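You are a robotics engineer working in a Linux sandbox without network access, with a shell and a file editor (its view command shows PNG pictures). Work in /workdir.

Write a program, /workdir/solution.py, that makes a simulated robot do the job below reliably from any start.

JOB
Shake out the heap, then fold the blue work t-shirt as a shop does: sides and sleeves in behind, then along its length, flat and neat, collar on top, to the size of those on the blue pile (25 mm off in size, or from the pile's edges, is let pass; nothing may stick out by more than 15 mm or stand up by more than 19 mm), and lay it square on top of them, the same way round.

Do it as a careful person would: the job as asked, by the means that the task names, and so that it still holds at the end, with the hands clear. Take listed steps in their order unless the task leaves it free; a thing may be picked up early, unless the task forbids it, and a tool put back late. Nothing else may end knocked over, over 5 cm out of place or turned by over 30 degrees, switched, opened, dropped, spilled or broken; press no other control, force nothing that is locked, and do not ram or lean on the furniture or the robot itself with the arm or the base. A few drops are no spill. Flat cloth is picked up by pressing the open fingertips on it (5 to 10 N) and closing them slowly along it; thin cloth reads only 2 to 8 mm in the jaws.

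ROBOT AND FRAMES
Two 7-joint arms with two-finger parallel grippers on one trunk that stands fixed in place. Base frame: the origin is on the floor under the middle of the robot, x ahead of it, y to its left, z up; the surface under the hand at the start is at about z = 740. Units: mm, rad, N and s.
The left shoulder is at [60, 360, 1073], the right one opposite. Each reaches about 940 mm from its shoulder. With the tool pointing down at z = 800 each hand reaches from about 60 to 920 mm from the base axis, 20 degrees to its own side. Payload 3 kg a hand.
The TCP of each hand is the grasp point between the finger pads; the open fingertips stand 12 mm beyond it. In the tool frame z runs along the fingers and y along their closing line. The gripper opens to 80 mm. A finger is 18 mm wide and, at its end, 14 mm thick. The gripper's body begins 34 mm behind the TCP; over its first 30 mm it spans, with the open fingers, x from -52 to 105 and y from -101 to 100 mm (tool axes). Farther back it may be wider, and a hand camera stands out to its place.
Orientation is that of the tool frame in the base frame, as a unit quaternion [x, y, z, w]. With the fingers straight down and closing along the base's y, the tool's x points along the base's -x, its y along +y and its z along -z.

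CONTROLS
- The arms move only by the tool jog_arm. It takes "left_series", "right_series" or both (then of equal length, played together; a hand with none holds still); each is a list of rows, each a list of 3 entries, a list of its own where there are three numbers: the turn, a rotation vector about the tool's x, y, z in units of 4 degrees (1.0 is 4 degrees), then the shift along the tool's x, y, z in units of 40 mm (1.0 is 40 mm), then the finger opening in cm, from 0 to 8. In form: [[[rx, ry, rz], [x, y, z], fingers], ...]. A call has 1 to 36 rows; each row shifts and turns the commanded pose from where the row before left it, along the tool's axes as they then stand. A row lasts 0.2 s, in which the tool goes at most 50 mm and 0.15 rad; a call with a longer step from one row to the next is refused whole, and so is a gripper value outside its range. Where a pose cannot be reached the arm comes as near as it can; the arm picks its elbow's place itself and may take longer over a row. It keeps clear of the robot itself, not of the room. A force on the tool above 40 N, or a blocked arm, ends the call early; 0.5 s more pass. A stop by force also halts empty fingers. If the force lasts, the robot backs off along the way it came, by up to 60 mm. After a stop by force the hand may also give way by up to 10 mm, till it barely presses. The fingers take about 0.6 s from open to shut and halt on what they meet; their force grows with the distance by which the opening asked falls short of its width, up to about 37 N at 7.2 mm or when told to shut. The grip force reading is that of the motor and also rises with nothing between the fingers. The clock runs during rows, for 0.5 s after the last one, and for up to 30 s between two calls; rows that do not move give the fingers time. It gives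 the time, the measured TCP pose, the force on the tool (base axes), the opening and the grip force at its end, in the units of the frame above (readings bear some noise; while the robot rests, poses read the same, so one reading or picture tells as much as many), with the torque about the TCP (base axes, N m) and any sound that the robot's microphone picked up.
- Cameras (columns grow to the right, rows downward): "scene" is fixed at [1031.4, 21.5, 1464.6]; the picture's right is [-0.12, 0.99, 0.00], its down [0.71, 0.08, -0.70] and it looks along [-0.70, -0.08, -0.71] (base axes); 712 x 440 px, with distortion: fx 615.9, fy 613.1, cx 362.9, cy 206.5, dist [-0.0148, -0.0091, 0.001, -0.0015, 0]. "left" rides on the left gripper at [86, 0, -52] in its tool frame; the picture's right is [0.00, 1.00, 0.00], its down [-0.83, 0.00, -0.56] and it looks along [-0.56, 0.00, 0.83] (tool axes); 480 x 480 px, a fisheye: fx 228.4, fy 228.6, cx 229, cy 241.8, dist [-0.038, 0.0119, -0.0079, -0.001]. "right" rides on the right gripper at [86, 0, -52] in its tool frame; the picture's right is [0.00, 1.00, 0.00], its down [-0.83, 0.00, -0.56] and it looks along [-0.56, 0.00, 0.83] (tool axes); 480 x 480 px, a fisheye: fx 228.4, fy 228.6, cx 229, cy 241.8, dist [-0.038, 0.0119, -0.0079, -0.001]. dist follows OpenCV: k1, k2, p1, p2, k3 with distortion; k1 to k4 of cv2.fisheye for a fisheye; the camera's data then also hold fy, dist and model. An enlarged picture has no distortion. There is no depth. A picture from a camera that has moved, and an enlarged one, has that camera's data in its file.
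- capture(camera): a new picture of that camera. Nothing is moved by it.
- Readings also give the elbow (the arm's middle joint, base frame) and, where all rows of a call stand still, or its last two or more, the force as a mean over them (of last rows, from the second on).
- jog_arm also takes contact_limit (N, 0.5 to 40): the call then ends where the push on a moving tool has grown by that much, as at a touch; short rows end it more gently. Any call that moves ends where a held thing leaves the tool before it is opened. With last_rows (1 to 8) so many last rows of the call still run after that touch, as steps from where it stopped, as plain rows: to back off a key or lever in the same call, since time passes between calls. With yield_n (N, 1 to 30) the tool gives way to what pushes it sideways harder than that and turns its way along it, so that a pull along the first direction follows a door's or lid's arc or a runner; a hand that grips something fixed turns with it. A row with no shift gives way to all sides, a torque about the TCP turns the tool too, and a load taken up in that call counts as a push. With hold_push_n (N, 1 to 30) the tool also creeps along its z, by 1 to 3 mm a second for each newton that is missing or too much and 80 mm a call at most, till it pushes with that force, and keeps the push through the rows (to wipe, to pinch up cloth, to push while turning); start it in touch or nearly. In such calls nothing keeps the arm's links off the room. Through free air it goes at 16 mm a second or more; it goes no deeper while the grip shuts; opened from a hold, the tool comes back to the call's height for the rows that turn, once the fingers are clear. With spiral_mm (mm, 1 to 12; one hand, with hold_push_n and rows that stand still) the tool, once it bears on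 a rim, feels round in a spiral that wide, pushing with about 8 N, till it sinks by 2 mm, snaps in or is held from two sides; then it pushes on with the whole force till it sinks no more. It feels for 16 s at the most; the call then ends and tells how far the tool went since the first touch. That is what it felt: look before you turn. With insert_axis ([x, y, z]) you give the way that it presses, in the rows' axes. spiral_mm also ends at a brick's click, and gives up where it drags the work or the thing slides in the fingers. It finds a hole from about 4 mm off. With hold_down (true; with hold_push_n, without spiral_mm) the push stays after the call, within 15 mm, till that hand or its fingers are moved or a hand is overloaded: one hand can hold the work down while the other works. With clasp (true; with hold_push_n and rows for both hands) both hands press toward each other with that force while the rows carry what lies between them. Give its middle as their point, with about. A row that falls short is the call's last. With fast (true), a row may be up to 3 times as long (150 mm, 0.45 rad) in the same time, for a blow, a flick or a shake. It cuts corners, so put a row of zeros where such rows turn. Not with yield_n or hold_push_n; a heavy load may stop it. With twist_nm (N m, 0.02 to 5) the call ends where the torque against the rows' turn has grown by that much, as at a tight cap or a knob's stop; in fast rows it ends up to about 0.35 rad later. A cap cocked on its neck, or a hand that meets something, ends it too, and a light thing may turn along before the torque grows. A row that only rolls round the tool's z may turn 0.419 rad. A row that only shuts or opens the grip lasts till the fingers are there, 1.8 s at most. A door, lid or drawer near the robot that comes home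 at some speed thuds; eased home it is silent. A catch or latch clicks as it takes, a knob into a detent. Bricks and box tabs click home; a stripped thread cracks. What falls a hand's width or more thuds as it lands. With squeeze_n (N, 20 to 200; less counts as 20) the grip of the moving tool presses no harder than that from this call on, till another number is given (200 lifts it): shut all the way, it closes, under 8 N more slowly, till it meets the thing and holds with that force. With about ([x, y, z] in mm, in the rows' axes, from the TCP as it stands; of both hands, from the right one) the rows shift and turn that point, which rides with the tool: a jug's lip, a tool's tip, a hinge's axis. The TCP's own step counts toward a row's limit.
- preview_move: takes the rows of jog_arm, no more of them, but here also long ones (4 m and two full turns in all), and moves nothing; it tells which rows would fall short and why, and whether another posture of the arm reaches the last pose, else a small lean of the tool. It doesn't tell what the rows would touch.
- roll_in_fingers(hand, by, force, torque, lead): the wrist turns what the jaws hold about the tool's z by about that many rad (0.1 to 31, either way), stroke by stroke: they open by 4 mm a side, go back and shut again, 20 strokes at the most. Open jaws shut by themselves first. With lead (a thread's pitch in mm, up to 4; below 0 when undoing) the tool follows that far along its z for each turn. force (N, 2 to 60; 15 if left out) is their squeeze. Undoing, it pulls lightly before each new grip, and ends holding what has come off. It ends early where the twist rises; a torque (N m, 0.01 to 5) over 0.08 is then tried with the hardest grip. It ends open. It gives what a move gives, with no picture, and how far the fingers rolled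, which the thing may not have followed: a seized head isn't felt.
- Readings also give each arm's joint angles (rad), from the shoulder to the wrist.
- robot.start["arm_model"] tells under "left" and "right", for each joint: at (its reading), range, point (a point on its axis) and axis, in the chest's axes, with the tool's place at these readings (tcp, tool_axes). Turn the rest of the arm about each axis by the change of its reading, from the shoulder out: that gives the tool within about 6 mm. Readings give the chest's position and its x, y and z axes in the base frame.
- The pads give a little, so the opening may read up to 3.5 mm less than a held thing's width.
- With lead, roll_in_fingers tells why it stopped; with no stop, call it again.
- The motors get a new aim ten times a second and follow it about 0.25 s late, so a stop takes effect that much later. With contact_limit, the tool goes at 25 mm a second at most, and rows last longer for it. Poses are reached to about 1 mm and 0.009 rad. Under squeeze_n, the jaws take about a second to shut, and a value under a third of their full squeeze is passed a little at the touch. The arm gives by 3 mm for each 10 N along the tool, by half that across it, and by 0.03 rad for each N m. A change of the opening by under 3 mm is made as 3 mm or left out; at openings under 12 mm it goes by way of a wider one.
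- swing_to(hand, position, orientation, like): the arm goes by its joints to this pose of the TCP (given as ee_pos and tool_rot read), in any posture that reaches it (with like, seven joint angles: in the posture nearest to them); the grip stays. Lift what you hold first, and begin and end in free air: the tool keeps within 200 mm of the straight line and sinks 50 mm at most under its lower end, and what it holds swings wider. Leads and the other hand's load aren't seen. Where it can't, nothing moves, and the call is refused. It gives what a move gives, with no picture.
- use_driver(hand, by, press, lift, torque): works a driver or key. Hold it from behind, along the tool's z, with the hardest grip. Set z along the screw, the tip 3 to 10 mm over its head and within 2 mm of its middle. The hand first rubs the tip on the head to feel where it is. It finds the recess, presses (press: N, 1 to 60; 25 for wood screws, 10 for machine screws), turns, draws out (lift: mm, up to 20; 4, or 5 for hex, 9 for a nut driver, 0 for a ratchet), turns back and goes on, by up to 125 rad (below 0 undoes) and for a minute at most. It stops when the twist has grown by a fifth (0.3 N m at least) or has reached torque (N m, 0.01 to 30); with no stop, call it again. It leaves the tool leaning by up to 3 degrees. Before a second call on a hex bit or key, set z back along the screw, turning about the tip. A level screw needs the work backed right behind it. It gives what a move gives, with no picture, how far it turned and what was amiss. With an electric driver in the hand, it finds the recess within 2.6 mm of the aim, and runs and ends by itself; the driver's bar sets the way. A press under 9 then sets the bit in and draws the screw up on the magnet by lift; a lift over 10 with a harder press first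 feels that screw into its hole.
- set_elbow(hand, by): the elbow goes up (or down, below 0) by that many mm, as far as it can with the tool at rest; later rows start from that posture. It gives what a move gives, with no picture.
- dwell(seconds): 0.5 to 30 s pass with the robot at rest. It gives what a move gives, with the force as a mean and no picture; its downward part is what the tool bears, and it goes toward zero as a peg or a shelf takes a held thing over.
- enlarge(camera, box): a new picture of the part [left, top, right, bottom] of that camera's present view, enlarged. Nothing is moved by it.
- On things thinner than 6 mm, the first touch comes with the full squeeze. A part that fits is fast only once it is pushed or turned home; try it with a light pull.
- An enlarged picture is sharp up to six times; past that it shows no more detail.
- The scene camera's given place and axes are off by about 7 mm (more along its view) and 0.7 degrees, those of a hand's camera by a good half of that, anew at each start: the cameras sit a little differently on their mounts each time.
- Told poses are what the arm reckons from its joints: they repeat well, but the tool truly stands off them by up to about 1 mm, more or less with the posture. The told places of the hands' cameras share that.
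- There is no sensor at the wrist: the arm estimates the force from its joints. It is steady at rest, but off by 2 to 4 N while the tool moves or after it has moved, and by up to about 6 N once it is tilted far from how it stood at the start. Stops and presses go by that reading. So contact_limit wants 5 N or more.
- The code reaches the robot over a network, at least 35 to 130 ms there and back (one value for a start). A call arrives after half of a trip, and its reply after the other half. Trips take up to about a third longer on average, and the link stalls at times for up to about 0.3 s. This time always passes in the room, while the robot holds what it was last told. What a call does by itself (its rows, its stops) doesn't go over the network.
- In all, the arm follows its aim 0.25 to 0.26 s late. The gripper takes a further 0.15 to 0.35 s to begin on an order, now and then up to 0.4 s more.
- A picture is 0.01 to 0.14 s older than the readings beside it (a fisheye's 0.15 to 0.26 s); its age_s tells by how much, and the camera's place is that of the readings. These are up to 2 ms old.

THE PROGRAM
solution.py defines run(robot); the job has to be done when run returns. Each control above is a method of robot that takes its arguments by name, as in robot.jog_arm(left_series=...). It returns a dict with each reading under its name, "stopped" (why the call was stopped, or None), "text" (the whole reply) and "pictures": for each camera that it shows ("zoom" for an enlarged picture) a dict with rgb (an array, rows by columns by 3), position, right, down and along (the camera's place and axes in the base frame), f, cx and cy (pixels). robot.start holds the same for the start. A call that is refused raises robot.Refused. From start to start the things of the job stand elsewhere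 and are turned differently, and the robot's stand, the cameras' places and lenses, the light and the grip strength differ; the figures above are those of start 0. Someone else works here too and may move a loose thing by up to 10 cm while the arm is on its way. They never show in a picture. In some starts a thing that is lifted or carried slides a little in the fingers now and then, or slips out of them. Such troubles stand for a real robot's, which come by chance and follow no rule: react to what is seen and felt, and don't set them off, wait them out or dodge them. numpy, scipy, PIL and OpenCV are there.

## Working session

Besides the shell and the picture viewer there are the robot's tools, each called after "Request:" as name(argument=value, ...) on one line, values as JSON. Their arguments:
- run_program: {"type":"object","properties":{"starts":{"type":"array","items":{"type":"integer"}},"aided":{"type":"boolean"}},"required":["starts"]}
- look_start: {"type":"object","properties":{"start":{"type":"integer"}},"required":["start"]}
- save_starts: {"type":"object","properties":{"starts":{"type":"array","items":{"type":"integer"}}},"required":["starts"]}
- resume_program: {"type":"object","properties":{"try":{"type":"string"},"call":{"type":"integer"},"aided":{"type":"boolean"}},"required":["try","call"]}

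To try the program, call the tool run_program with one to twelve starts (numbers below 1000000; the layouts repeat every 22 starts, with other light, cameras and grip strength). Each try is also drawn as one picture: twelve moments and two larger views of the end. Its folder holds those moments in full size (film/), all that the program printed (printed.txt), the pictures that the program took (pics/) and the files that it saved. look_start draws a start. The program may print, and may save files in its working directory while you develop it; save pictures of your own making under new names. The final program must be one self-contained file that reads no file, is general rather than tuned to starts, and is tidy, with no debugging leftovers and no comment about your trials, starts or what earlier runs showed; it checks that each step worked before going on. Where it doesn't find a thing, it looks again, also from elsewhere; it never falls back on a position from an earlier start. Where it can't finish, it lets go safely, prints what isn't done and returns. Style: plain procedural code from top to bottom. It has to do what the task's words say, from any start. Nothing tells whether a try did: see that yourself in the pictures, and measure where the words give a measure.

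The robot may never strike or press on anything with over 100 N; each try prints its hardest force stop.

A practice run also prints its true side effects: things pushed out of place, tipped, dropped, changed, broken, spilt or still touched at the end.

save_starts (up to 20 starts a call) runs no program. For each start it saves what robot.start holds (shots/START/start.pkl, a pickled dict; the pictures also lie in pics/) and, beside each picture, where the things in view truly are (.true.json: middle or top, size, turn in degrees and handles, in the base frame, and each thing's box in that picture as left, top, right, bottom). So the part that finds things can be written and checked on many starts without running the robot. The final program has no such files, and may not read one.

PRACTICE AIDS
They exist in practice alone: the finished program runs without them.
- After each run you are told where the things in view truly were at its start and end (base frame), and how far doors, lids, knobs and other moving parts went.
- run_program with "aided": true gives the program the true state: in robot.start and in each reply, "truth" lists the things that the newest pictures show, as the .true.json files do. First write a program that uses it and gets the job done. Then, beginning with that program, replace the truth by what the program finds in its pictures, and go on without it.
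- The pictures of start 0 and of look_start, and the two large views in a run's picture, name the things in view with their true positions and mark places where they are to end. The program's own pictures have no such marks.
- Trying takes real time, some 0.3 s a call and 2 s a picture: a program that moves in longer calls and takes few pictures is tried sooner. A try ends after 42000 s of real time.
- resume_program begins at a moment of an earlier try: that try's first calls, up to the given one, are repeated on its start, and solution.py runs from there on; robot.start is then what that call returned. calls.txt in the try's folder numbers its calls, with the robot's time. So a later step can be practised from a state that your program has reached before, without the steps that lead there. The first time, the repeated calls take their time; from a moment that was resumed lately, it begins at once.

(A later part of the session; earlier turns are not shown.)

```bash
cd /workdir; cat src/c_unfold.py
```

```text
# ---------------------------------------------------------------- shaking out

def within_grasp(points):
    """Which points lie on the table where the right hand can pinch."""
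    x, y = np.moveaxis(points, -1, 0)
    return ((x > max(state["near"] + 15, 295)) & (y < state["left"] - 5) & (y > state["pile_left"] + 25)
            & (reach("right", points) < 810))


def find_end():
    """An end of the shirt and the way that it points: a sleeve if one lies open, else what stands out most."""
    middle = vec(state["near"] + 260, state["left"] - 190)
    for offset in ((0, 0), (0, -250), (150, 0), (-120, 100)):
        try:
            view, mask, rim = shirt_in(look(330, right=middle + offset - [20, 0])["right"], 8)
            break
        except Setback:
            continue
    else:
        raise Setback("the shirt was not found")
    seen_from, middle = middle + offset, XY[mask].mean(0)
    if np.linalg.norm(middle - seen_from) > 90:
        view, mask, rim = shirt_in(look(330, right=np.minimum(middle - [10, 0], [640, 150]))["right"], 8)
    for sign in (1, -1):
        fit, miss = fit_side(rim, sign, 0, 180)
        cuff = on_table(fit, (340 * sign, 480))
        dbg("sleeve?", fit=fit, miss=miss)
        if miss < 7 and within_grasp(cuff):
            dbg_img("sleeve", view, mask, [cuff], [on_table(fit, side_points(sign))])
            return cuff, turned(CUFF_WAY * [sign, 1], fit[2] - 90)
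    points = XY[mask].astype(float)
    require(within_grasp(points).any(), "the shirt is out of reach")
    end, outward = tip_of(points, np.linalg.norm(points - points.mean(0), axis=1) - 1e4 * ~within_grasp(points))
    dbg_img("heap", view, mask, [end])
    return end, outward


def take_end():
    """Pinches an end of the shirt with the right hand, once a close look shows that it is still there."""
    move(500, left=[(None, None, max(place("left")[2], 300)), (450, 480, 300, -60, 0, 80, 0)])
    for _ in range(3):
        end, outward = find_end()
        spot = (end - 22 * outward, np.clip(near_angle(heading(-outward), 70), -60, 200), 0, 0)
        move(500, rest=1, **hover(60, 160, right=spot))
        view, mask, rim = shirt_in(capture("right"), 8)
        dbg_img("close", view, mask, [end]); dbg("close", off=np.linalg.norm(rim - end, axis=1).min())
        if np.linalg.norm(rim - end, axis=1).min() < 14 and mask[np.linalg.norm(XY - spot[0], axis=-1) < 6].all():
            break
    pinch(60, 16, 144, feel=7, right=spot)


def hold_by_diagonal():
    """Shakes the shirt out from one end and takes the end that then hangs lowest in the left hand."""
    take_end()
    x, left = max(state["near"] + 170, 500), state["left"]
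    y = min(left - 170, 40)
    rows = route(520, right=[(x, y - 50, 340, 20, 0), (x, y, 890, 40)])
    rows = route(700, 1, rows, right=[(x, y, 790), (x, y, 890)] * 2)
    carry(route(300, 2, rows, right=(x, left - 130, 790)))
    dbg("hang")
    carry(route(300, 1, right=[(x, left - 150, 720), (x, left - 450, 560, 60), (x, left - 690, 470, 80)],
                left=[(None,), (None,), (x + 60, left - 110, 290, -60, -12)]))
    view, mask, _ = shirt_in(capture("left"), 5)
    points = XY[mask].astype(float)
    end, outward = tip_of(points, points[:, 1])
    dbg_img("tail", view, mask, [end]); dbg("tail", end=end, out=outward)
    require(end[0] > state["near"] + 20 and end[1] < left, "the shirt's end did not come to lie on the table")
    pinch(50, 6, feel=4, left=(end - 20 * outward, np.clip(near_angle(heading(-outward), -90), -150, -30), 0, 0))


def hold_by_side():
    """Drags the diagonal over the table, so that a shoulder lies flat, and moves the right hand to it."""
    x, y = max(state["near"] + 60, 330) + 330, state["left"] + 10
    rows = route(450, 2, left=[(x - 80, place("left")[1] + 120, 290, -90, 0), (x, y, 550, -90, 25)],
                 right=[(x - 80, y - 680, 550, 80), (x, y - 645, 550, 90, 25)])
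    carry(route(350, 0, rows, left=[(x, y, 470), (x - 300, y, 220, -90, 10), (x - 310, y - 30, 220)],
                right=[(x, y - 645, 470), (x - 300, y - 645, 220, 90, 10), (x - 330, y - 590, 60, 90, 0)]))
    let_go(55, 150, right=(0, 0))
    view, mask, rim = shirt_in(look(290, right=(x - 70, y - 370))["right"])
    fit, miss = fit_side(rim, -1, -55)
    spot = on_table(fit, (-138, 615))
    dbg_img("third", view, mask, [spot], [on_table(fit, side_points(-1))]); dbg("third", fit=fit, miss=miss)
    require(miss < 12 and within_grasp(spot), "no shoulder came to lie flat")
    pinch(50, 2, right=(spot, near_angle(fit[2] + 180, 120), 0, 0))


def tauten():
    """Draws the hands apart until the cloth between them begins to pull."""
    for _ in range(3):
        pull = (state["reply"]["right_force"][1] - state["reply"]["left_force"][1]) / 2
        dbg("span", span=place("left")[1] - place("right")[1], pull=pull)
        if pull > 2.5:
            break
        carry(route(80, right=place("right") - [0, 15, 0]))
    return place("left")[1] - place("right")[1] - 5


def lay_sideways(span, yaw):
    """Hangs the shirt from its side, shakes it and drags it down onto the table toward the robot.

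    A span of None is felt for; the yaw is that of the right hand. Gives the middle of the shirt."""
    end = max(state["near"] + 25, 320)
    far = min(end + 540, 885, state["near"] + 535)      # short of the shelf on the wall
    y = min(state["left"] - 45, (state["left"] + state["pile_left"] + 640) / 2)
    x = end + 240

    def both(x, height, spread):
        return {"left": (x, y, height, -90, 0), "right": (x, y - spread, height, yaw, 0)}

    if span is None:
        carry(through(450, 0, None, both(x, 400, 440), both(x, 600, 545)))
        span, rows = tauten(), None
    else:
        rows = through(350, 0, None, both(x + 30, 300, span), both(x, 600, span))
    rows = through(700, 1, rows, *[both(x, 510, span), both(x, 600, span)] * 2)
    rows = through(300, 1, rows, both(far - 60, 540, span), both(far, 515, span))
    carry(through(250, 0, rows, both(far - 10, (far - end) / 1.12, span), both(end, 14 if yaw < 0 else 30, span)))
    dbg("laid")
    let_go(left=(0, 20 if yaw < 0 else 0), right=(0, -25))
    return vec(end + 230, y - 310)


def hold_by_fold_line(view, rim):
    """Takes the shirt at both ends of the line on which its far side is to be folded."""
    fit, miss = fit_side(rim, -1, -90, 30)
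    up = turned([1, 0], fit[2])
    out = turned(up, 90)
    line = state["breadth"] / 2 + 5
    shoulder = on_table(fit, (17 - line, np.interp(line - 17, *SIDE[:3].T) - 17))
    corner = corner_of(rim, out - up)
    edge = rim[(np.abs((rim - corner) @ out + HALF_BODY - line) < 12) & ((rim - corner) @ up < 120)]
    dbg_img("open", view, None, [shoulder, corner], [on_table(fit, side_points(-1))]); dbg("open", fit=fit, miss=miss, corner=turned(corner - fit[:2], 90 - fit[2]))
    require(miss < 12 and len(edge) and np.linalg.norm(corner - on_table(fit, (-HALF_BODY, 0))) < 110,
            "the shirt did not come to lie open")
    hem = edge.mean(0) + 15 * up
    yaw = heading(shoulder - hem)
    dbg("line", span=np.linalg.norm(shoulder - hem))
    require(550 < np.linalg.norm(shoulder - hem) < 645, "the shirt does not lie flat")
    pinch(50, 2, left=(hem, yaw, 0, 0), right=(shoulder, yaw, 0, 0))
    return max(np.linalg.norm(shoulder - hem), 608)


def spread_face_down():
    """From the heap to the shirt lying face down, collar to the right, with its near side folded in."""
    hold_by_diagonal()
    hold_by_side()
    middle = lay_sideways(None, 90)
    view, mask, rim = look_along(middle)
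    for _ in range(1 if shows_print(view, mask) else 2):    # each round turns the shirt over
        middle = lay_sideways(hold_by_fold_line(view, rim), -90)
        view, mask, rim = look_along(middle)
    require(not shows_print(view, mask), "the shirt lies face up")
    return view, rim
```

```bash
cd /workdir; cat src/d_fold.py src/e_pile.py
```

```text
# ---------------------------------------------------------------- folding

def crease_of(rim):
    """The near edge of the shirt: a point on it, the way to the collar and the way across."""
    near = [rim[np.abs(rim[:, 1] - y) < 5] for y in np.arange(rim[:, 1].min() + 70, rim[:, 1].max() - 40, 10)]
    near = [points[np.argmin(points[:, 0])] for points in near if len(points)]
    require(len(near) > 10, "the shirt has no straight edge")
    point, up = fit_line(np.array(near))
    up = -up * np.sign(up[1])
    return point, up, turned(up, 90)


def fold_far_side(view, rim):
    """Folds the far side and its sleeve over the back of the shirt; gives the middle of the strip."""
    fit, miss = fit_side(rim, -1, -90, 30)
    crease, up, out = crease_of(rim)
    breadth = state["breadth"]
    corner = corner_of(rim, out - up) + 14 * (up - out)
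    sleeve = on_table(fit, (-338, 503))
    sleeve -= np.clip(reach("right", sleeve) - 770, 0, 40) * out
    dbg_img("facedown", view, None, [sleeve, corner, crease], [on_table(fit, side_points(-1))]); dbg("facedown", fit=fit, miss=miss, hemwidth=(corner - crease) @ out + 14, armpit=(on_table(fit, SIDE[6] * [-1, 1]) - crease) @ out, crease=crease, up=heading(up))
    require(miss < 12 and abs((corner - crease) @ out + 14 - HALF_BODY - breadth / 2) < 45,
            "the near side was not folded in straight")
    pinch(45, 2, left=(corner, heading(up), 0, 0), right=(sleeve, heading(-up), 0, 0))
    goals = {}
    for hand, spot, spare in (("left", corner, 30), ("right", sleeve, 45)):
        start = (spot - crease) @ out
        end = 2 * breadth - start + spare   # the fingers gather some cloth, and the fold takes some
        rise = (start - end) / 2
        goals[hand] = [(*(spot + share * (end - start) * out), height) for share, height in
                       ((0.2, 0.55 * rise), (0.5, 0.85 * rise), (0.8, 0.55 * rise + 8), (1, 18))]
    carry(route(220, **goals))
    let_go(24, left=-35 * out, right=-35 * out)
    return vec(crease[0] + breadth / 2, (rim[:, 1].min() + rim[:, 1].max()) / 2)


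def strip_frame(rim):
    """The frame of a folded strip, its rim as (along, across) in that frame, and its widths from hem to collar."""
    crease, up, out = crease_of(rim)
    along, across = (rim - crease) @ up, (rim - crease) @ out
    stations = np.linspace(along.min() + 30, along.max() - 65, 8)
    return (crease, up, out), along, across, np.array([np.ptp(across[np.abs(along - a) < 10]) for a in stations])


def shoulder_in(picture, way, bound):
    """The corner of the strip that lies farthest that way, among the part to the right of the bound."""
    view, mask, rim = shirt_in(picture, 8)
    require((rim[:, 1] < bound).any(), "the collar is not in view")
    dbg_img("aim", view, mask, [corner_of(rim[rim[:, 1] < bound], way)])
    return corner_of(rim[rim[:, 1] < bound], way)


def fold_length(middle, collar_y):
    """Draws the strip by its hem until the collar is at collar_y, and lays the hem over onto the shoulders."""
    view, _, rim = look_along(middle + [30, 0], 7)
    (crease, up, out), along, across, widths = strip_frame(rim)
    length, breadth = state["pile_size"]
    spots = {}
    for hand, side, pitch in (("right", 26, NEAR_PITCH), ("left", widths[0] - 26, FAR_PITCH)):
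        edge = along[np.abs(across - side) < 8].min()
        spots[hand] = (crease + side * out + (edge + 15) * up, heading(out), pitch, -6)
    dbg_img("strip", view, None, [s[0] for s in spots.values()]); dbg("strip", widths=widths, length=np.ptp(along), crease=crease, up=heading(up))
    require(np.abs(widths - breadth).max() < 45 and abs(np.ptp(along) - LENGTH) < 50,
            "the sides were not folded in straight")
    span = np.linalg.norm(spots["left"][0] - spots["right"][0])
    start = (spots["left"][0] + spots["right"][0]) / 2
    x = max((crease + along.max() * up + widths[-1] / 2 * out)[0], state["near"] + breadth / 2)

    def both(xy, height, yaw=0.0, roll=0.0):
        return in_line("right", "left", span, xy, height, yaw, roll)

    move(500, **hover(50, 200, left=spots["left"]))     # out of the right hand's way
    pinch(50, 5, **spots)
    limit = SHOULDER["right"][1] + np.sqrt(800 ** 2 - (x - span / 2 - SHOULDER["right"][0]) ** 2)
    y = min(collar_y + 440, limit)
    height = 330 + collar_y + 440 - y
    carry(through(250, 1, None, both(start, 40, heading(out)), both((start + [x, y]) / 2, 0.6 * height),
                  both(vec(x, y), height)))
    for _ in range(3):
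        view, mask, rim = shirt_in(capture("right"), 8)
        short = collar_y - rim[:, 1].min()
        dbg_img("drawn", view, mask); dbg("drawn", short=short, y=y, height=height)
        if short < 8 or height > 440:
            break
        step = min(short, limit - y)
        y, height = y + step, min(height + short - step, 450)
        carry(through(200, 1, None, both(vec(x, y), height)))
    top = collar_y - short
    carry(through(250, 1, None, both(vec(x, top + length + 10), 270), both(vec(x, top + 230), 190)))
    near = shoulder_in(capture("right"), (-1, -0.6), top + 130)
    far = shoulder_in(capture("left"), (1, -0.6), top + 130)
    dbg("aim", near=near, far=far, top=top)
    require(abs(np.linalg.norm(far - near) - breadth) < 50, "the shoulders were not found")
    yaw = float(np.clip(heading(far - near), -8, 8))
    back = turned([0, 1], yaw)
    end = (near + far) / 2 + 42 * back
    carry(through(160, 0, None, both(end + 70 * back, 120, yaw, 5), both(end + 15 * back, 55, yaw, 10),
                  both(end, 24, yaw, 13)))
    let_go(30, left=-45 * back, right=-45 * back)
    dbg("folded")
    return end + 100 * back


def measure_packet(middle):
    """The spots on the shoulders of the folded shirt, its yaw, its length from them and the y of its collar."""
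    move(500, left=[place("left") + [0, 60, 80]], right=[place("right") + [30, -130, 60], (560, -480, 300, 0, 0, 80, 0)])
    view, mask, rim = shirt_in(look(300, left=middle - [0, 20])["left"], 14)
    (crease, up, out), along, across, widths = strip_frame(rim)
    size = vec(np.ptp(along), np.median(widths))
    spots, ends = {}, []
    for hand, side in (("left", 30), ("right", widths[-1] - 30)):
        line = along[np.abs(across - side) < 6]
        spots[hand] = crease + side * out + (line.max() - 23) * up
        ends.append(np.ptp(line))
    dbg_img("packet", view, mask, spots.values()); dbg("packet", size=size, widths=widths, ends=np.array(ends), up=heading(up))
    require(np.abs(size - state["pile_size"]).max() < 45, "the folded shirt has the wrong size")
    return spots, heading(out), np.mean(ends), rim[:, 1].min()


# ---------------------------------------------------------------- onto the pile

def laying_reach(centre, yaw):
    """How far the left hand has to reach to lay the shirt on a pile that stands so."""
    return reach("left", centre + turned([125, 110], yaw))


def pile_station(collar_y):
    """The middle and yaw that bring the pile beside a folded shirt with its collar there.

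    A pushed board slides square to its edge, so it can go along an arc and come back the same way."""
    home, home_yaw, breadth = state["pile"], state["pile_yaw"], state["pile_size"][1]
    options = []
    for bend in range(-12, 23, 2):
        centre = home
        for _ in range(3):
            corners = vec(0, breadth) + max(state["near"], 300) - centre[0]
            y = collar_y - breadth / 2 - 75 - np.max(corners * np.tan(np.radians(home_yaw + bend)))
            centre = vec(home[0] - (y - home[1]) * np.tan(np.radians(home_yaw + bend / 2)), y)
        nearest = min((centre + turned([-175, side], home_yaw + bend))[0] for side in (-110, 110))
        cost = laying_reach(centre, home_yaw + bend) + 3 * max(300 - nearest, 0) + abs(bend)
        options.append((cost, centre, home_yaw + bend))
    return min(options, key=lambda option: option[0])[1:]


def collar_station():
    """Where the folded shirt's collar has to lie for the left hand to reach over the pile beside it."""
    last = min(state["left"] + 60 - state["pile_size"][0], -70)
    return next((y for y in np.arange(-180, last, 5) if laying_reach(*pile_station(y)) < 815), last)


def find_board(height):
    """The middle and yaw of the pile as it stands now."""
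    centre, yaw, _ = find_pile(state["pile_now"], height)
    state["pile_now"] = centre
    mark_pile(centre, yaw)
    return centre, yaw


def push_board(goal, side, pitch, height):
    """Pushes the board by its left (side 1) or right (side -1) edge along an arc; gives the pile's middle and yaw."""
    centre, yaw = find_board(height)
    for _ in range(3):
        distance = side * (centre - goal) @ turned([0, 1], yaw)
        if distance < 12:
            break
        bend = np.clip(2 * (heading(side * (centre - goal)) - 90 - yaw), -distance / 11, distance / 11)
        distance /= np.cos(np.radians(bend / 2))
        path = []
        for share, gap in [(0, 30)] + [(share, 4) for share in np.linspace(0, 1, 7)] + [(1, 35)]:
            middle = centre - turned([0, side * share * distance], yaw + share * bend / 2)
            spots = middle + turned([(-along, side * (BOARD_EDGE + gap)) for along in range(0, 121, 5)], yaw + share * bend)
            spot = spots[np.argmin(np.maximum(reach("right", spots), 772))]
            path.append((*spot, 4.2, yaw + share * bend - 90 * side, pitch, 80, 0))
        above = (*path[0][:2], height + 110, *path[0][3:])
        untwist("right", above, max(side, 0))
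        move(500, right=above)
        move(200, right=(None, None, 18))
        play(route(100, right=path[0]), contact_limit=20)
        state["pile_now"] = goal
        play(route(130, 0, route(80, right=path[1]), right=path[2:]))
        move(300, right=(None, None, height + 130))
        centre, yaw = find_board(height)
    dbg("pushed", off=centre - goal, yaw=yaw, home_yaw=state["pile_yaw"])
    require(np.linalg.norm(centre - goal) < 40, "the board did not go where it was pushed")
    return centre, yaw


def lay_on_pile(spots, yaw, hang, centre, pile_yaw):
    """Lifts the folded shirt by its shoulders, turns its front to the robot and lays it away over the pile."""
    span = np.linalg.norm(spots["left"] - spots["right"])
    start = (spots["left"] + spots["right"]) / 2

    def both(xy, height, yaw, roll=0.0):
        return in_line("left", "right", span, xy, height, yaw, roll)

    pinch(64, 7, 110, left=(spots["left"], yaw, NEAR_PITCH, 11), right=(spots["right"], yaw, FAR_PITCH, 11))
    back, up, across = turned([0, 1], yaw), turned([1, 0], pile_yaw), pile_yaw - 90
    fold = centre - state["pile_size"][0] / 2 * up
    hang -= 48      # the part that the fingers have gathered
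    clear = hang + PILE_TOP + 45
    carry(through(200, 1, None, both(start + 20 * back, 100, yaw), both(start + 80 * back, 230, yaw - 10),
                  both(start + 120 * back, clear, yaw - 35), both((start + fold) / 2 + [0, 40], clear, across + 15),
                  both(fold - 15 * up, clear, across)))
    dbg_watch("over")
    end = fold + (hang + 15) * up
    carry(through(120, 0, None, both(fold - 15 * up, PILE_TOP + hang + 20, across),
                  both(fold + 0.33 * hang * up, PILE_TOP + 0.92 * hang, across),
                  both(fold + 0.66 * hang * up, PILE_TOP + 0.66 * hang, across), both(end - 45 * up, PILE_TOP + 105, across, -5),
                  both(end - 12 * up, PILE_TOP + 45, across, -10), both(end, PILE_TOP + 14, across, -15)))
    dbg("down")
    let_go(30, 120, left=45 * up, right=45 * up)
    move(500, left=(480, 250, 330, 0, 0, 80, 0))
```

```bash
cd /workdir; cat src/f_run.py src/z_dbg.py exp.py; cat build.sh; cat ed.py; cat hm.py; cat lg.py; cat grid.py; nproc
```

```text
# ---------------------------------------------------------------- the job

def put_down():
    """Lowers whatever the hands hold onto the free part of the table, lets go and draws them clear."""
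    for hand in HANDS:
        take_up(hand)
    holding = [hand for hand in HANDS if holds(hand)]
    if holding and max(place(hand)[2] for hand in holding) > 120:
        middle = vec(state["near"] + 230, (state["left"] + state["pile_left"]) / 2)
        spread = {"left": 140, "right": -140} if len(holding) == 2 else {holding[0]: 0}
        free = {h: (None, None, 300) for h in HANDS if h not in holding}
        if free:
            move(400, **{h: [goal, (450, SHOULDER[h][1] * 1.3, 300, 0, 0, 80, 0)] for h, goal in free.items()})
        move(300, **{h: [(*(middle + [0, spread[h]]), max(place(h)[2], 250)), (None, None, 110)] for h in holding})
    let_go(60, 30, left=(0, 0), right=(0, 0))
    move(400, **{hand: (None, None, max(place(hand)[2], 260)) for hand in HANDS})


def attempt():
    """Does the whole job once, from the shirt as it lies."""
    middle = fold_far_side(*spread_face_down())
    spots, yaw, hang, collar_y = measure_packet(fold_length(middle, collar_station()))
    state["pile_bound"] = collar_y - 15
    dbg_views("packet", "left", (spots["left"] + spots["right"]) / 2 + [0, 100])
    move(500, left=(480, 300, 330, 0, 0, 80, 0))
    state["pile"], state["pile_yaw"] = find_board(PILE_TOP)
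    centre, pile_yaw = push_board(pile_station(min(collar_y, -60))[0], -1, 4, PILE_TOP)
    lay_on_pile(spots, yaw, hang, centre, pile_yaw)
    dbg_views("pile", "right", centre, pile_yaw)
    push_board(state["pile"], 1, 9, PILE_TOP + 30)


def run(robot):
    begin(robot)
    survey()
    for _ in range(DBG["attempts"]):
        try:
            attempt()
            break
        except Setback as setback:
            print("Starting again:", setback)
            dbg("!! setback " + str(setback), "scene")
            put_down()
    move(400, **{hand: (480, SHOULDER[hand][1], 330, 0, 0, 80, 0) for hand in HANDS})
    dbg("end", true=thing("folded") + thing("board"))
import time, pickle
DBG={"t0":time.time(),"n":0,"k":0,"attempts":1,"force":22,"speed":120}
def log(*a):
    with open("log.txt","a") as f: print(*a,file=f)
def truth():
    for t in state["reply"].get("truth", []):
        if t["name"].startswith("blue work"): DBG["truth"]=t
    return DBG.get("truth")
def thing(name):
    return [(ints(t["centre"]),t["yaw"]+90) for t in state["reply"].get("truth",[]) if name in t["name"]]
def ints(v): return np.round(np.asarray(v,float)).astype(int).tolist()
def dbg_keep(pictures):
    DBG["k"]+=1; pickle.dump((pictures,{k:v for k,v in state.items() if k not in ("robot","reply")},state["reply"].get("truth")),open(f"k{DBG['k']:02d}.pkl","wb"))
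def dbg_reply(paths):
    r=state["reply"]; s=f"   jog t={r['time']:.1f} rows={len(next(iter(paths.values())))}"
    for h in paths:
        p,R=state["pose"][h]; q,Q=measured(h)
        s+=f" | {h[0]} {ints(q)} err={ints(q-p)} {np.degrees((R.inv()*Q).magnitude()):.1f}deg F={ints(r[h+'_force'])} w={width(h)} q={np.round(r[h+'_joint angles'],1).tolist()}"
    extra=[l for l in r["text"].split("\n") if l and not l.startswith(("time","left_","right_","chest","left joints","right joints")) and "so far" not in l]
    log(s, "!! "+r["stopped"] if r["stopped"] else "", *["!! "+e for e in extra if e!=r["stopped"]])
def dbg(tag,*cams, **kw):
    r=state["reply"]; t=truth()
    log(f"[{tag}] t={r['time']:.1f} wall={time.time()-DBG['t0']:.0f}", *[f"{k}={np.round(np.asarray(v,float),1).tolist() if isinstance(v,(np.ndarray,float,np.floating)) else v}" for k,v in kw.items()], *([ "own",ints(t["own_corners"]),"neck",ints(t["neck"]),"top",t["top_z"],"open",t["lies_open"]] if t else []))
    for c in cams: dbg_img(tag.split()[-1]+"_"+c, state["robot"].capture(camera=c)["pictures"][c]["rgb"])
def dbg_watch(tag): dbg(tag,"scene")
def dbg_views(tag,hand,c,yaw=None,h=240):
    P=[]
    for dx,dy in ((60,100),(60,0),(60,-100),(150,0),(-10,0)):
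        move(600,rest=2,**{hand:(c[0]+dx,c[1]+dy,h,0,-12,80,0)}); P.append(capture(hand))
    pickle.dump((P,c,state["reply"].get("truth")),open(f"views_{tag}.pkl","wb")); dbg("views",true=thing("folded"))
def dbg_img(tag,rgb,mask=None,pts=(),lines=()):
    im=np.ascontiguousarray(rgb[...,::-1]); DBG["n"]+=1
    px=lambda p:(int(round((MAP_Y-p[1])/CELL)),int(round((MAP_X-p[0])/CELL)))
    if mask is not None: cv2.drawContours(im,cv2.findContours(mask.astype("u1"),cv2.RETR_EXTERNAL,cv2.CHAIN_APPROX_NONE)[0],-1,(0,255,0),1)
    for p in pts: cv2.circle(im,px(p),3,(0,0,255),-1)
    for l in lines: cv2.polylines(im,[np.array([px(p) for p in l])],False,(0,255,255),1)
    cv2.imwrite(f"d{DBG['n']:02d}_{tag}.png",im)
def print_at(picture, centre, yaw, height):
    view = from_above(picture, height)[0]
    local = turned(XY - centre, -yaw)
    inside = (np.abs(local) < [130, 115]).all(-1)
    red = view[..., 0].astype(float)
    points = local[inside & (red > 1.6 * np.median(red[inside]) + 12)]
    w, v = np.linalg.eigh(np.cov(points.T))
    return points.mean(0), near_angle(heading(v[:, 1]) - 90, 0, 180)
def tug(spot, shift, yaw, top, force=5):
    move(500, right=[(*spot, top + 80, yaw, 0, 14, 0), (None, None, top + 30)])
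    move(90, right=(None, None, top + 14))
    a=measured("right")[1].inv().apply([*shift, 0]) / 40 / 5
    state["reply"] = state["robot"].jog_arm(right_series=[[[0, 0, 0], [0, 0, 0], 1.4]] * 5 + [[[0, 0, 0], a.tolist(), 1.4]] * 5, hold_push_n=force)
    dbg_reply({"right": []}); take_up("right")
    move(200, right=(None, None, top + 80))
def pat(spots, low, high, yaw):
    goals={h:[g for p in s for g in ((*p,high,yaw,0,80,0),(*p,low),(*p,low),(*p,high))] for h,s in spots.items()}
    move(500, **{h:[(*g[0][:2],high+60,*g[0][3:]),g[0]] for h,g in goals.items()})
    try: play(route(110, **goals))
    except Setback as e: log("!! pat",e)
    move(400, **{h:(None,None,high+100) for h in goals})
def attempt():
    middle = fold_far_side(*spread_face_down())
    move(500,right=[place("right")+[0,-100,100],(520,-520,300,0,0,80,0)])
    dbg_views("strip0", "left", middle + [0, 110])
    if state["near"] > 320:
        view, _, rim = look_along(middle + [30, 0], 7)
        (crease, up, out), along, across, widths = strip_frame(rim)
        P=lambda a:crease+(along.min()+a)*up+(np.median(widths)-20)*out
        pat({"left":[P(a) for a in (70,117,258,305)],"right":[P(a) for a in (370,417,558,590)]},7,40,heading(out))
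        move(500,right=(520,-520,300,0,0,80,0))
        dbg_views("strip1", "left", middle + [0, 110])
    spots, yaw, hang, collar_y = measure_packet(fold_length(middle, collar_station()))
    state["pile_bound"] = collar_y - 15
    dbg_views("packet", "left", (spots["left"] + spots["right"]) / 2 + [0, 100])
    move(500, left=(480, 300, 330, 0, 0, 80, 0))
    state["pile"], state["pile_yaw"] = find_board(PILE_TOP)
    centre, pile_yaw = push_board(pile_station(min(collar_y, -60))[0], -1, 4, PILE_TOP)
    ref = print_at(capture("right"), centre, pile_yaw, PILE_TOP)
    lay_on_pile(spots, yaw, hang, centre, pile_yaw)
    state["pile_bound"] = 0
    dbg_views("pile0", "right", centre, pile_yaw)
    for k in range(3):
        now = print_at(look(330, right=centre)["right"], centre, pile_yaw, PILE_TOP + 22)
        short = ref[0] + [4, 0] - now[0]
        dbg("printed", short=short, turn=now[1]-ref[1], true=thing("folded") + thing("board"))
        if short[0] < 8 or k == 2: break
        for side in (-1, 1):
            tug(centre + turned(now[0] + [105, 100 * side], pile_yaw), turned([short[0] + 3, 0], pile_yaw), pile_yaw, PILE_TOP, 4 if state["left"]>175 else 6)
    dbg_views("pile1", "right", centre, pile_yaw)
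    P=lambda a,b:centre+turned([a,b],pile_yaw)
    pat({"right":[P(-150,-70),P(-150,-20),P(-150,70),P(-150,20),P(-110,70),P(-110,-70),P(-60,-70),P(-60,70),P(0,70),P(0,-70),P(60,-70),P(60,70),P(115,70),P(115,-70)]},PILE_TOP+13,PILE_TOP+55,pile_yaw)
    dbg_views("pile2", "right", centre, pile_yaw)
    push_board(state["pile"], 1, 9, PILE_TOP + 30)
#!/bin/bash
cat src/[a-x]_*.py src/z_dbg.py exp.py > solution.py && python3 -m py_compile solution.py && date
def sub(p,*pairs):
    s=open(p).read()
    for a,b in pairs:
        assert s.count(a)==1,(p,a,s.count(a)); s=s.replace(a,b)
    open(p,'w').write(s)
def cut(p,a,b,new=''):
    s=open(p).read(); i=s.index(a); j=s.index(b,i) if b else len(s); open(p,'w').write(s[:i]+new+s[j:])
import sys,pickle
exec(open('src/a_core.py').read())
def hmap(P,c,lo,hi,half=230,cell=2.0,win=5):
    n=int(2*half/cell); r,k=np.indices((n,n),dtype=np.float32); xy=np.stack([c[0]+half-cell*r,c[1]+half-cell*k],-1)
    H=np.arange(lo,hi,2.0); cost=[]; col=[]
    for h in H:
        pts=np.concatenate([xy,np.full((n,n,1),TABLE+h)],-1); G=[];W=[];C=[]
        for p in P:
            rgb,seen=sample(p,pts); g=np.log(rgb.astype('f4').sum(2)+20); w=cv2.erode(seen.astype('u1'),np.ones((15,15))).astype('f4')
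            G.append(cv2.GaussianBlur(g,(0,0),0.9)-cv2.GaussianBlur(g,(0,0),5)); W.append(w); C.append(rgb*seen[...,None])
        G=np.array(G);W=np.array(W); N=W.sum(0); m=(G*W).sum(0)/np.maximum(N,1)
        v=((G-m)**2*W).sum(0)/np.maximum(N-1,1); e=(G**2*W).sum(0)/np.maximum(N,1)
        cost.append(np.where(N>1,cv2.GaussianBlur(v,(0,0),win)/(cv2.GaussianBlur(e,(0,0),win)+1e-6),1)); col.append(np.sum(C,0,dtype='f4')/np.maximum(np.sum([x.any(2) for x in C],0),1)[...,None])
    cost=np.array(cost); i=cost.argmin(0); col=np.array(col)
    return H[i],cost.min(0),np.take_along_axis(col,i[None,...,None],0)[0].astype('u1')
def show(f,lo,hi):
    P,c,t=pickle.load(open(f,'rb')); h,q,col=hmap(P,c,lo,hi)
    im=cv2.applyColorMap(np.clip((h-lo-6)/55*255,0,255).astype('u1'),cv2.COLORMAP_JET); im[blueness(col)<0.1]//=4
    im=cv2.resize(im,None,fx=3,fy=3,interpolation=0); col=cv2.resize(np.clip(col[...,::-1]*1.4,0,255).astype('u1'),None,fx=3,fy=3,interpolation=cv2.INTER_CUBIC)
    for r in range(10,230,15):
        for k in range(10,230,15):
            if blueness(col[...,::-1])[3*r,3*k]>0.15: cv2.putText(im,str(int(h[r,k]-lo-6)),(3*k-8,3*r+4),0,0.4,(0,0,0),1)
    return np.hstack([col,im])
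if __name__=='__main__':
    a=sys.argv[1:]; cv2.imwrite('m.png',np.vstack([show(f,*( (41,115) if 'pile' in f else (-6,66))) for f in a]))
import sys,re
for f in sys.argv[2:]:
    print('===',f); L=open(f'runs/{f}/log.txt').read().split('\n'); t0=float(sys.argv[1])
    for l in L:
        m=re.search(r't=([\d.]+)',l)
        if m and float(m.group(1))<t0: continue
        l=re.sub(r' own .*','',l); l=re.sub(r' q=\[[^\]]*\]','',l); l=re.sub(r' wall=\d+','',l); l=l.replace('(the readings are from after the stop); the commanded pose is now the measured one','').replace('   jog ','  ').replace(', ',',')
        print(l[:330])
import sys,cv2,numpy as np,glob,os
# grid.py cols width files... ; table maps (500x800) are cropped
cols,w=int(sys.argv[1]),int(sys.argv[2]); ims=[]
for f in sys.argv[3:]:
    im=cv2.imread(f)
    if im is None: continue
    if im.shape[0]==500 and im.shape[1] in (800,850): im=im[70:490,60:620] if "pile" not in f else im[70:490,280:840]
    h=int(w*0.75); s=min(w/im.shape[1],h/im.shape[0]); im=cv2.resize(im,None,fx=s,fy=s,interpolation=cv2.INTER_AREA if s<1 else cv2.INTER_CUBIC)
    c=np.zeros((h,w,3),'u1'); c[:im.shape[0],:im.shape[1]]=im[:h,:w]
    cv2.putText(c,f.replace('runs/','').replace('start','s')[:-4],(3,13),0,0.42,(0,255,255),1); ims.append(c)
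while len(ims)%cols: ims.append(np.zeros_like(ims[0]))
cv2.imwrite('m.png',np.vstack([np.hstack(ims[i:i+cols]) for i in range(0,len(ims),cols)]))
2
```

```bash
cd /workdir; ls runs/026_start4 runs/026_start11; python3 grid.py 3 620 runs/026_start4/d*facedown.png runs/026_start0/d*facedown.png runs/026_start19/d*facedown.png runs/026_start8/d*facedown.png runs/026_start11/d*facedown.png runs/026_start5/d*facedown.png
```

```text
runs/026_start11:
calls.txt
d01_pile.png
d02_pile.png
d03_heap.png
d04_close.png
d05_tail.png
d06_third.png
d07_open.png
d08_open.png
d09_facedown.png
d10_strip.png
d11_drawn.png
d12_drawn.png
d13_aim.png
d14_aim.png
d15_packet.png
d16_pile.png
d17_pile.png
d18_pile.png
d19_over_scene.png
d20_pile.png
d21_pile.png
film.png
k01.pkl
k02.pkl
k03.pkl
k04.pkl
k05.pkl
k06.pkl
k07.pkl
k08.pkl
k09.pkl
k10.pkl
k11.pkl
k12.pkl
k13.pkl
k14.pkl
k15.pkl
k16.pkl
k17.pkl
k18.pkl
k19.pkl
log.txt
printed.txt
solution.py
views_packet.pkl
views_pile0.pkl
views_pile1.pkl
views_pile2.pkl
views_strip0.pkl

runs/026_start4:
calls.txt
d01_pile.png
d02_pile.png
d03_heap.png
d04_close.png
d05_tail.png
d06_third.png
d07_open.png
d08_open.png
d09_facedown.png
d10_sent_scene.png
film.png
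k01.pkl
k02.pkl
k03.pkl
k04.pkl
k05.pkl
k06.pkl
k07.pkl
k08.pkl
k09.pkl
log.txt
printed.txt
solution.py
```

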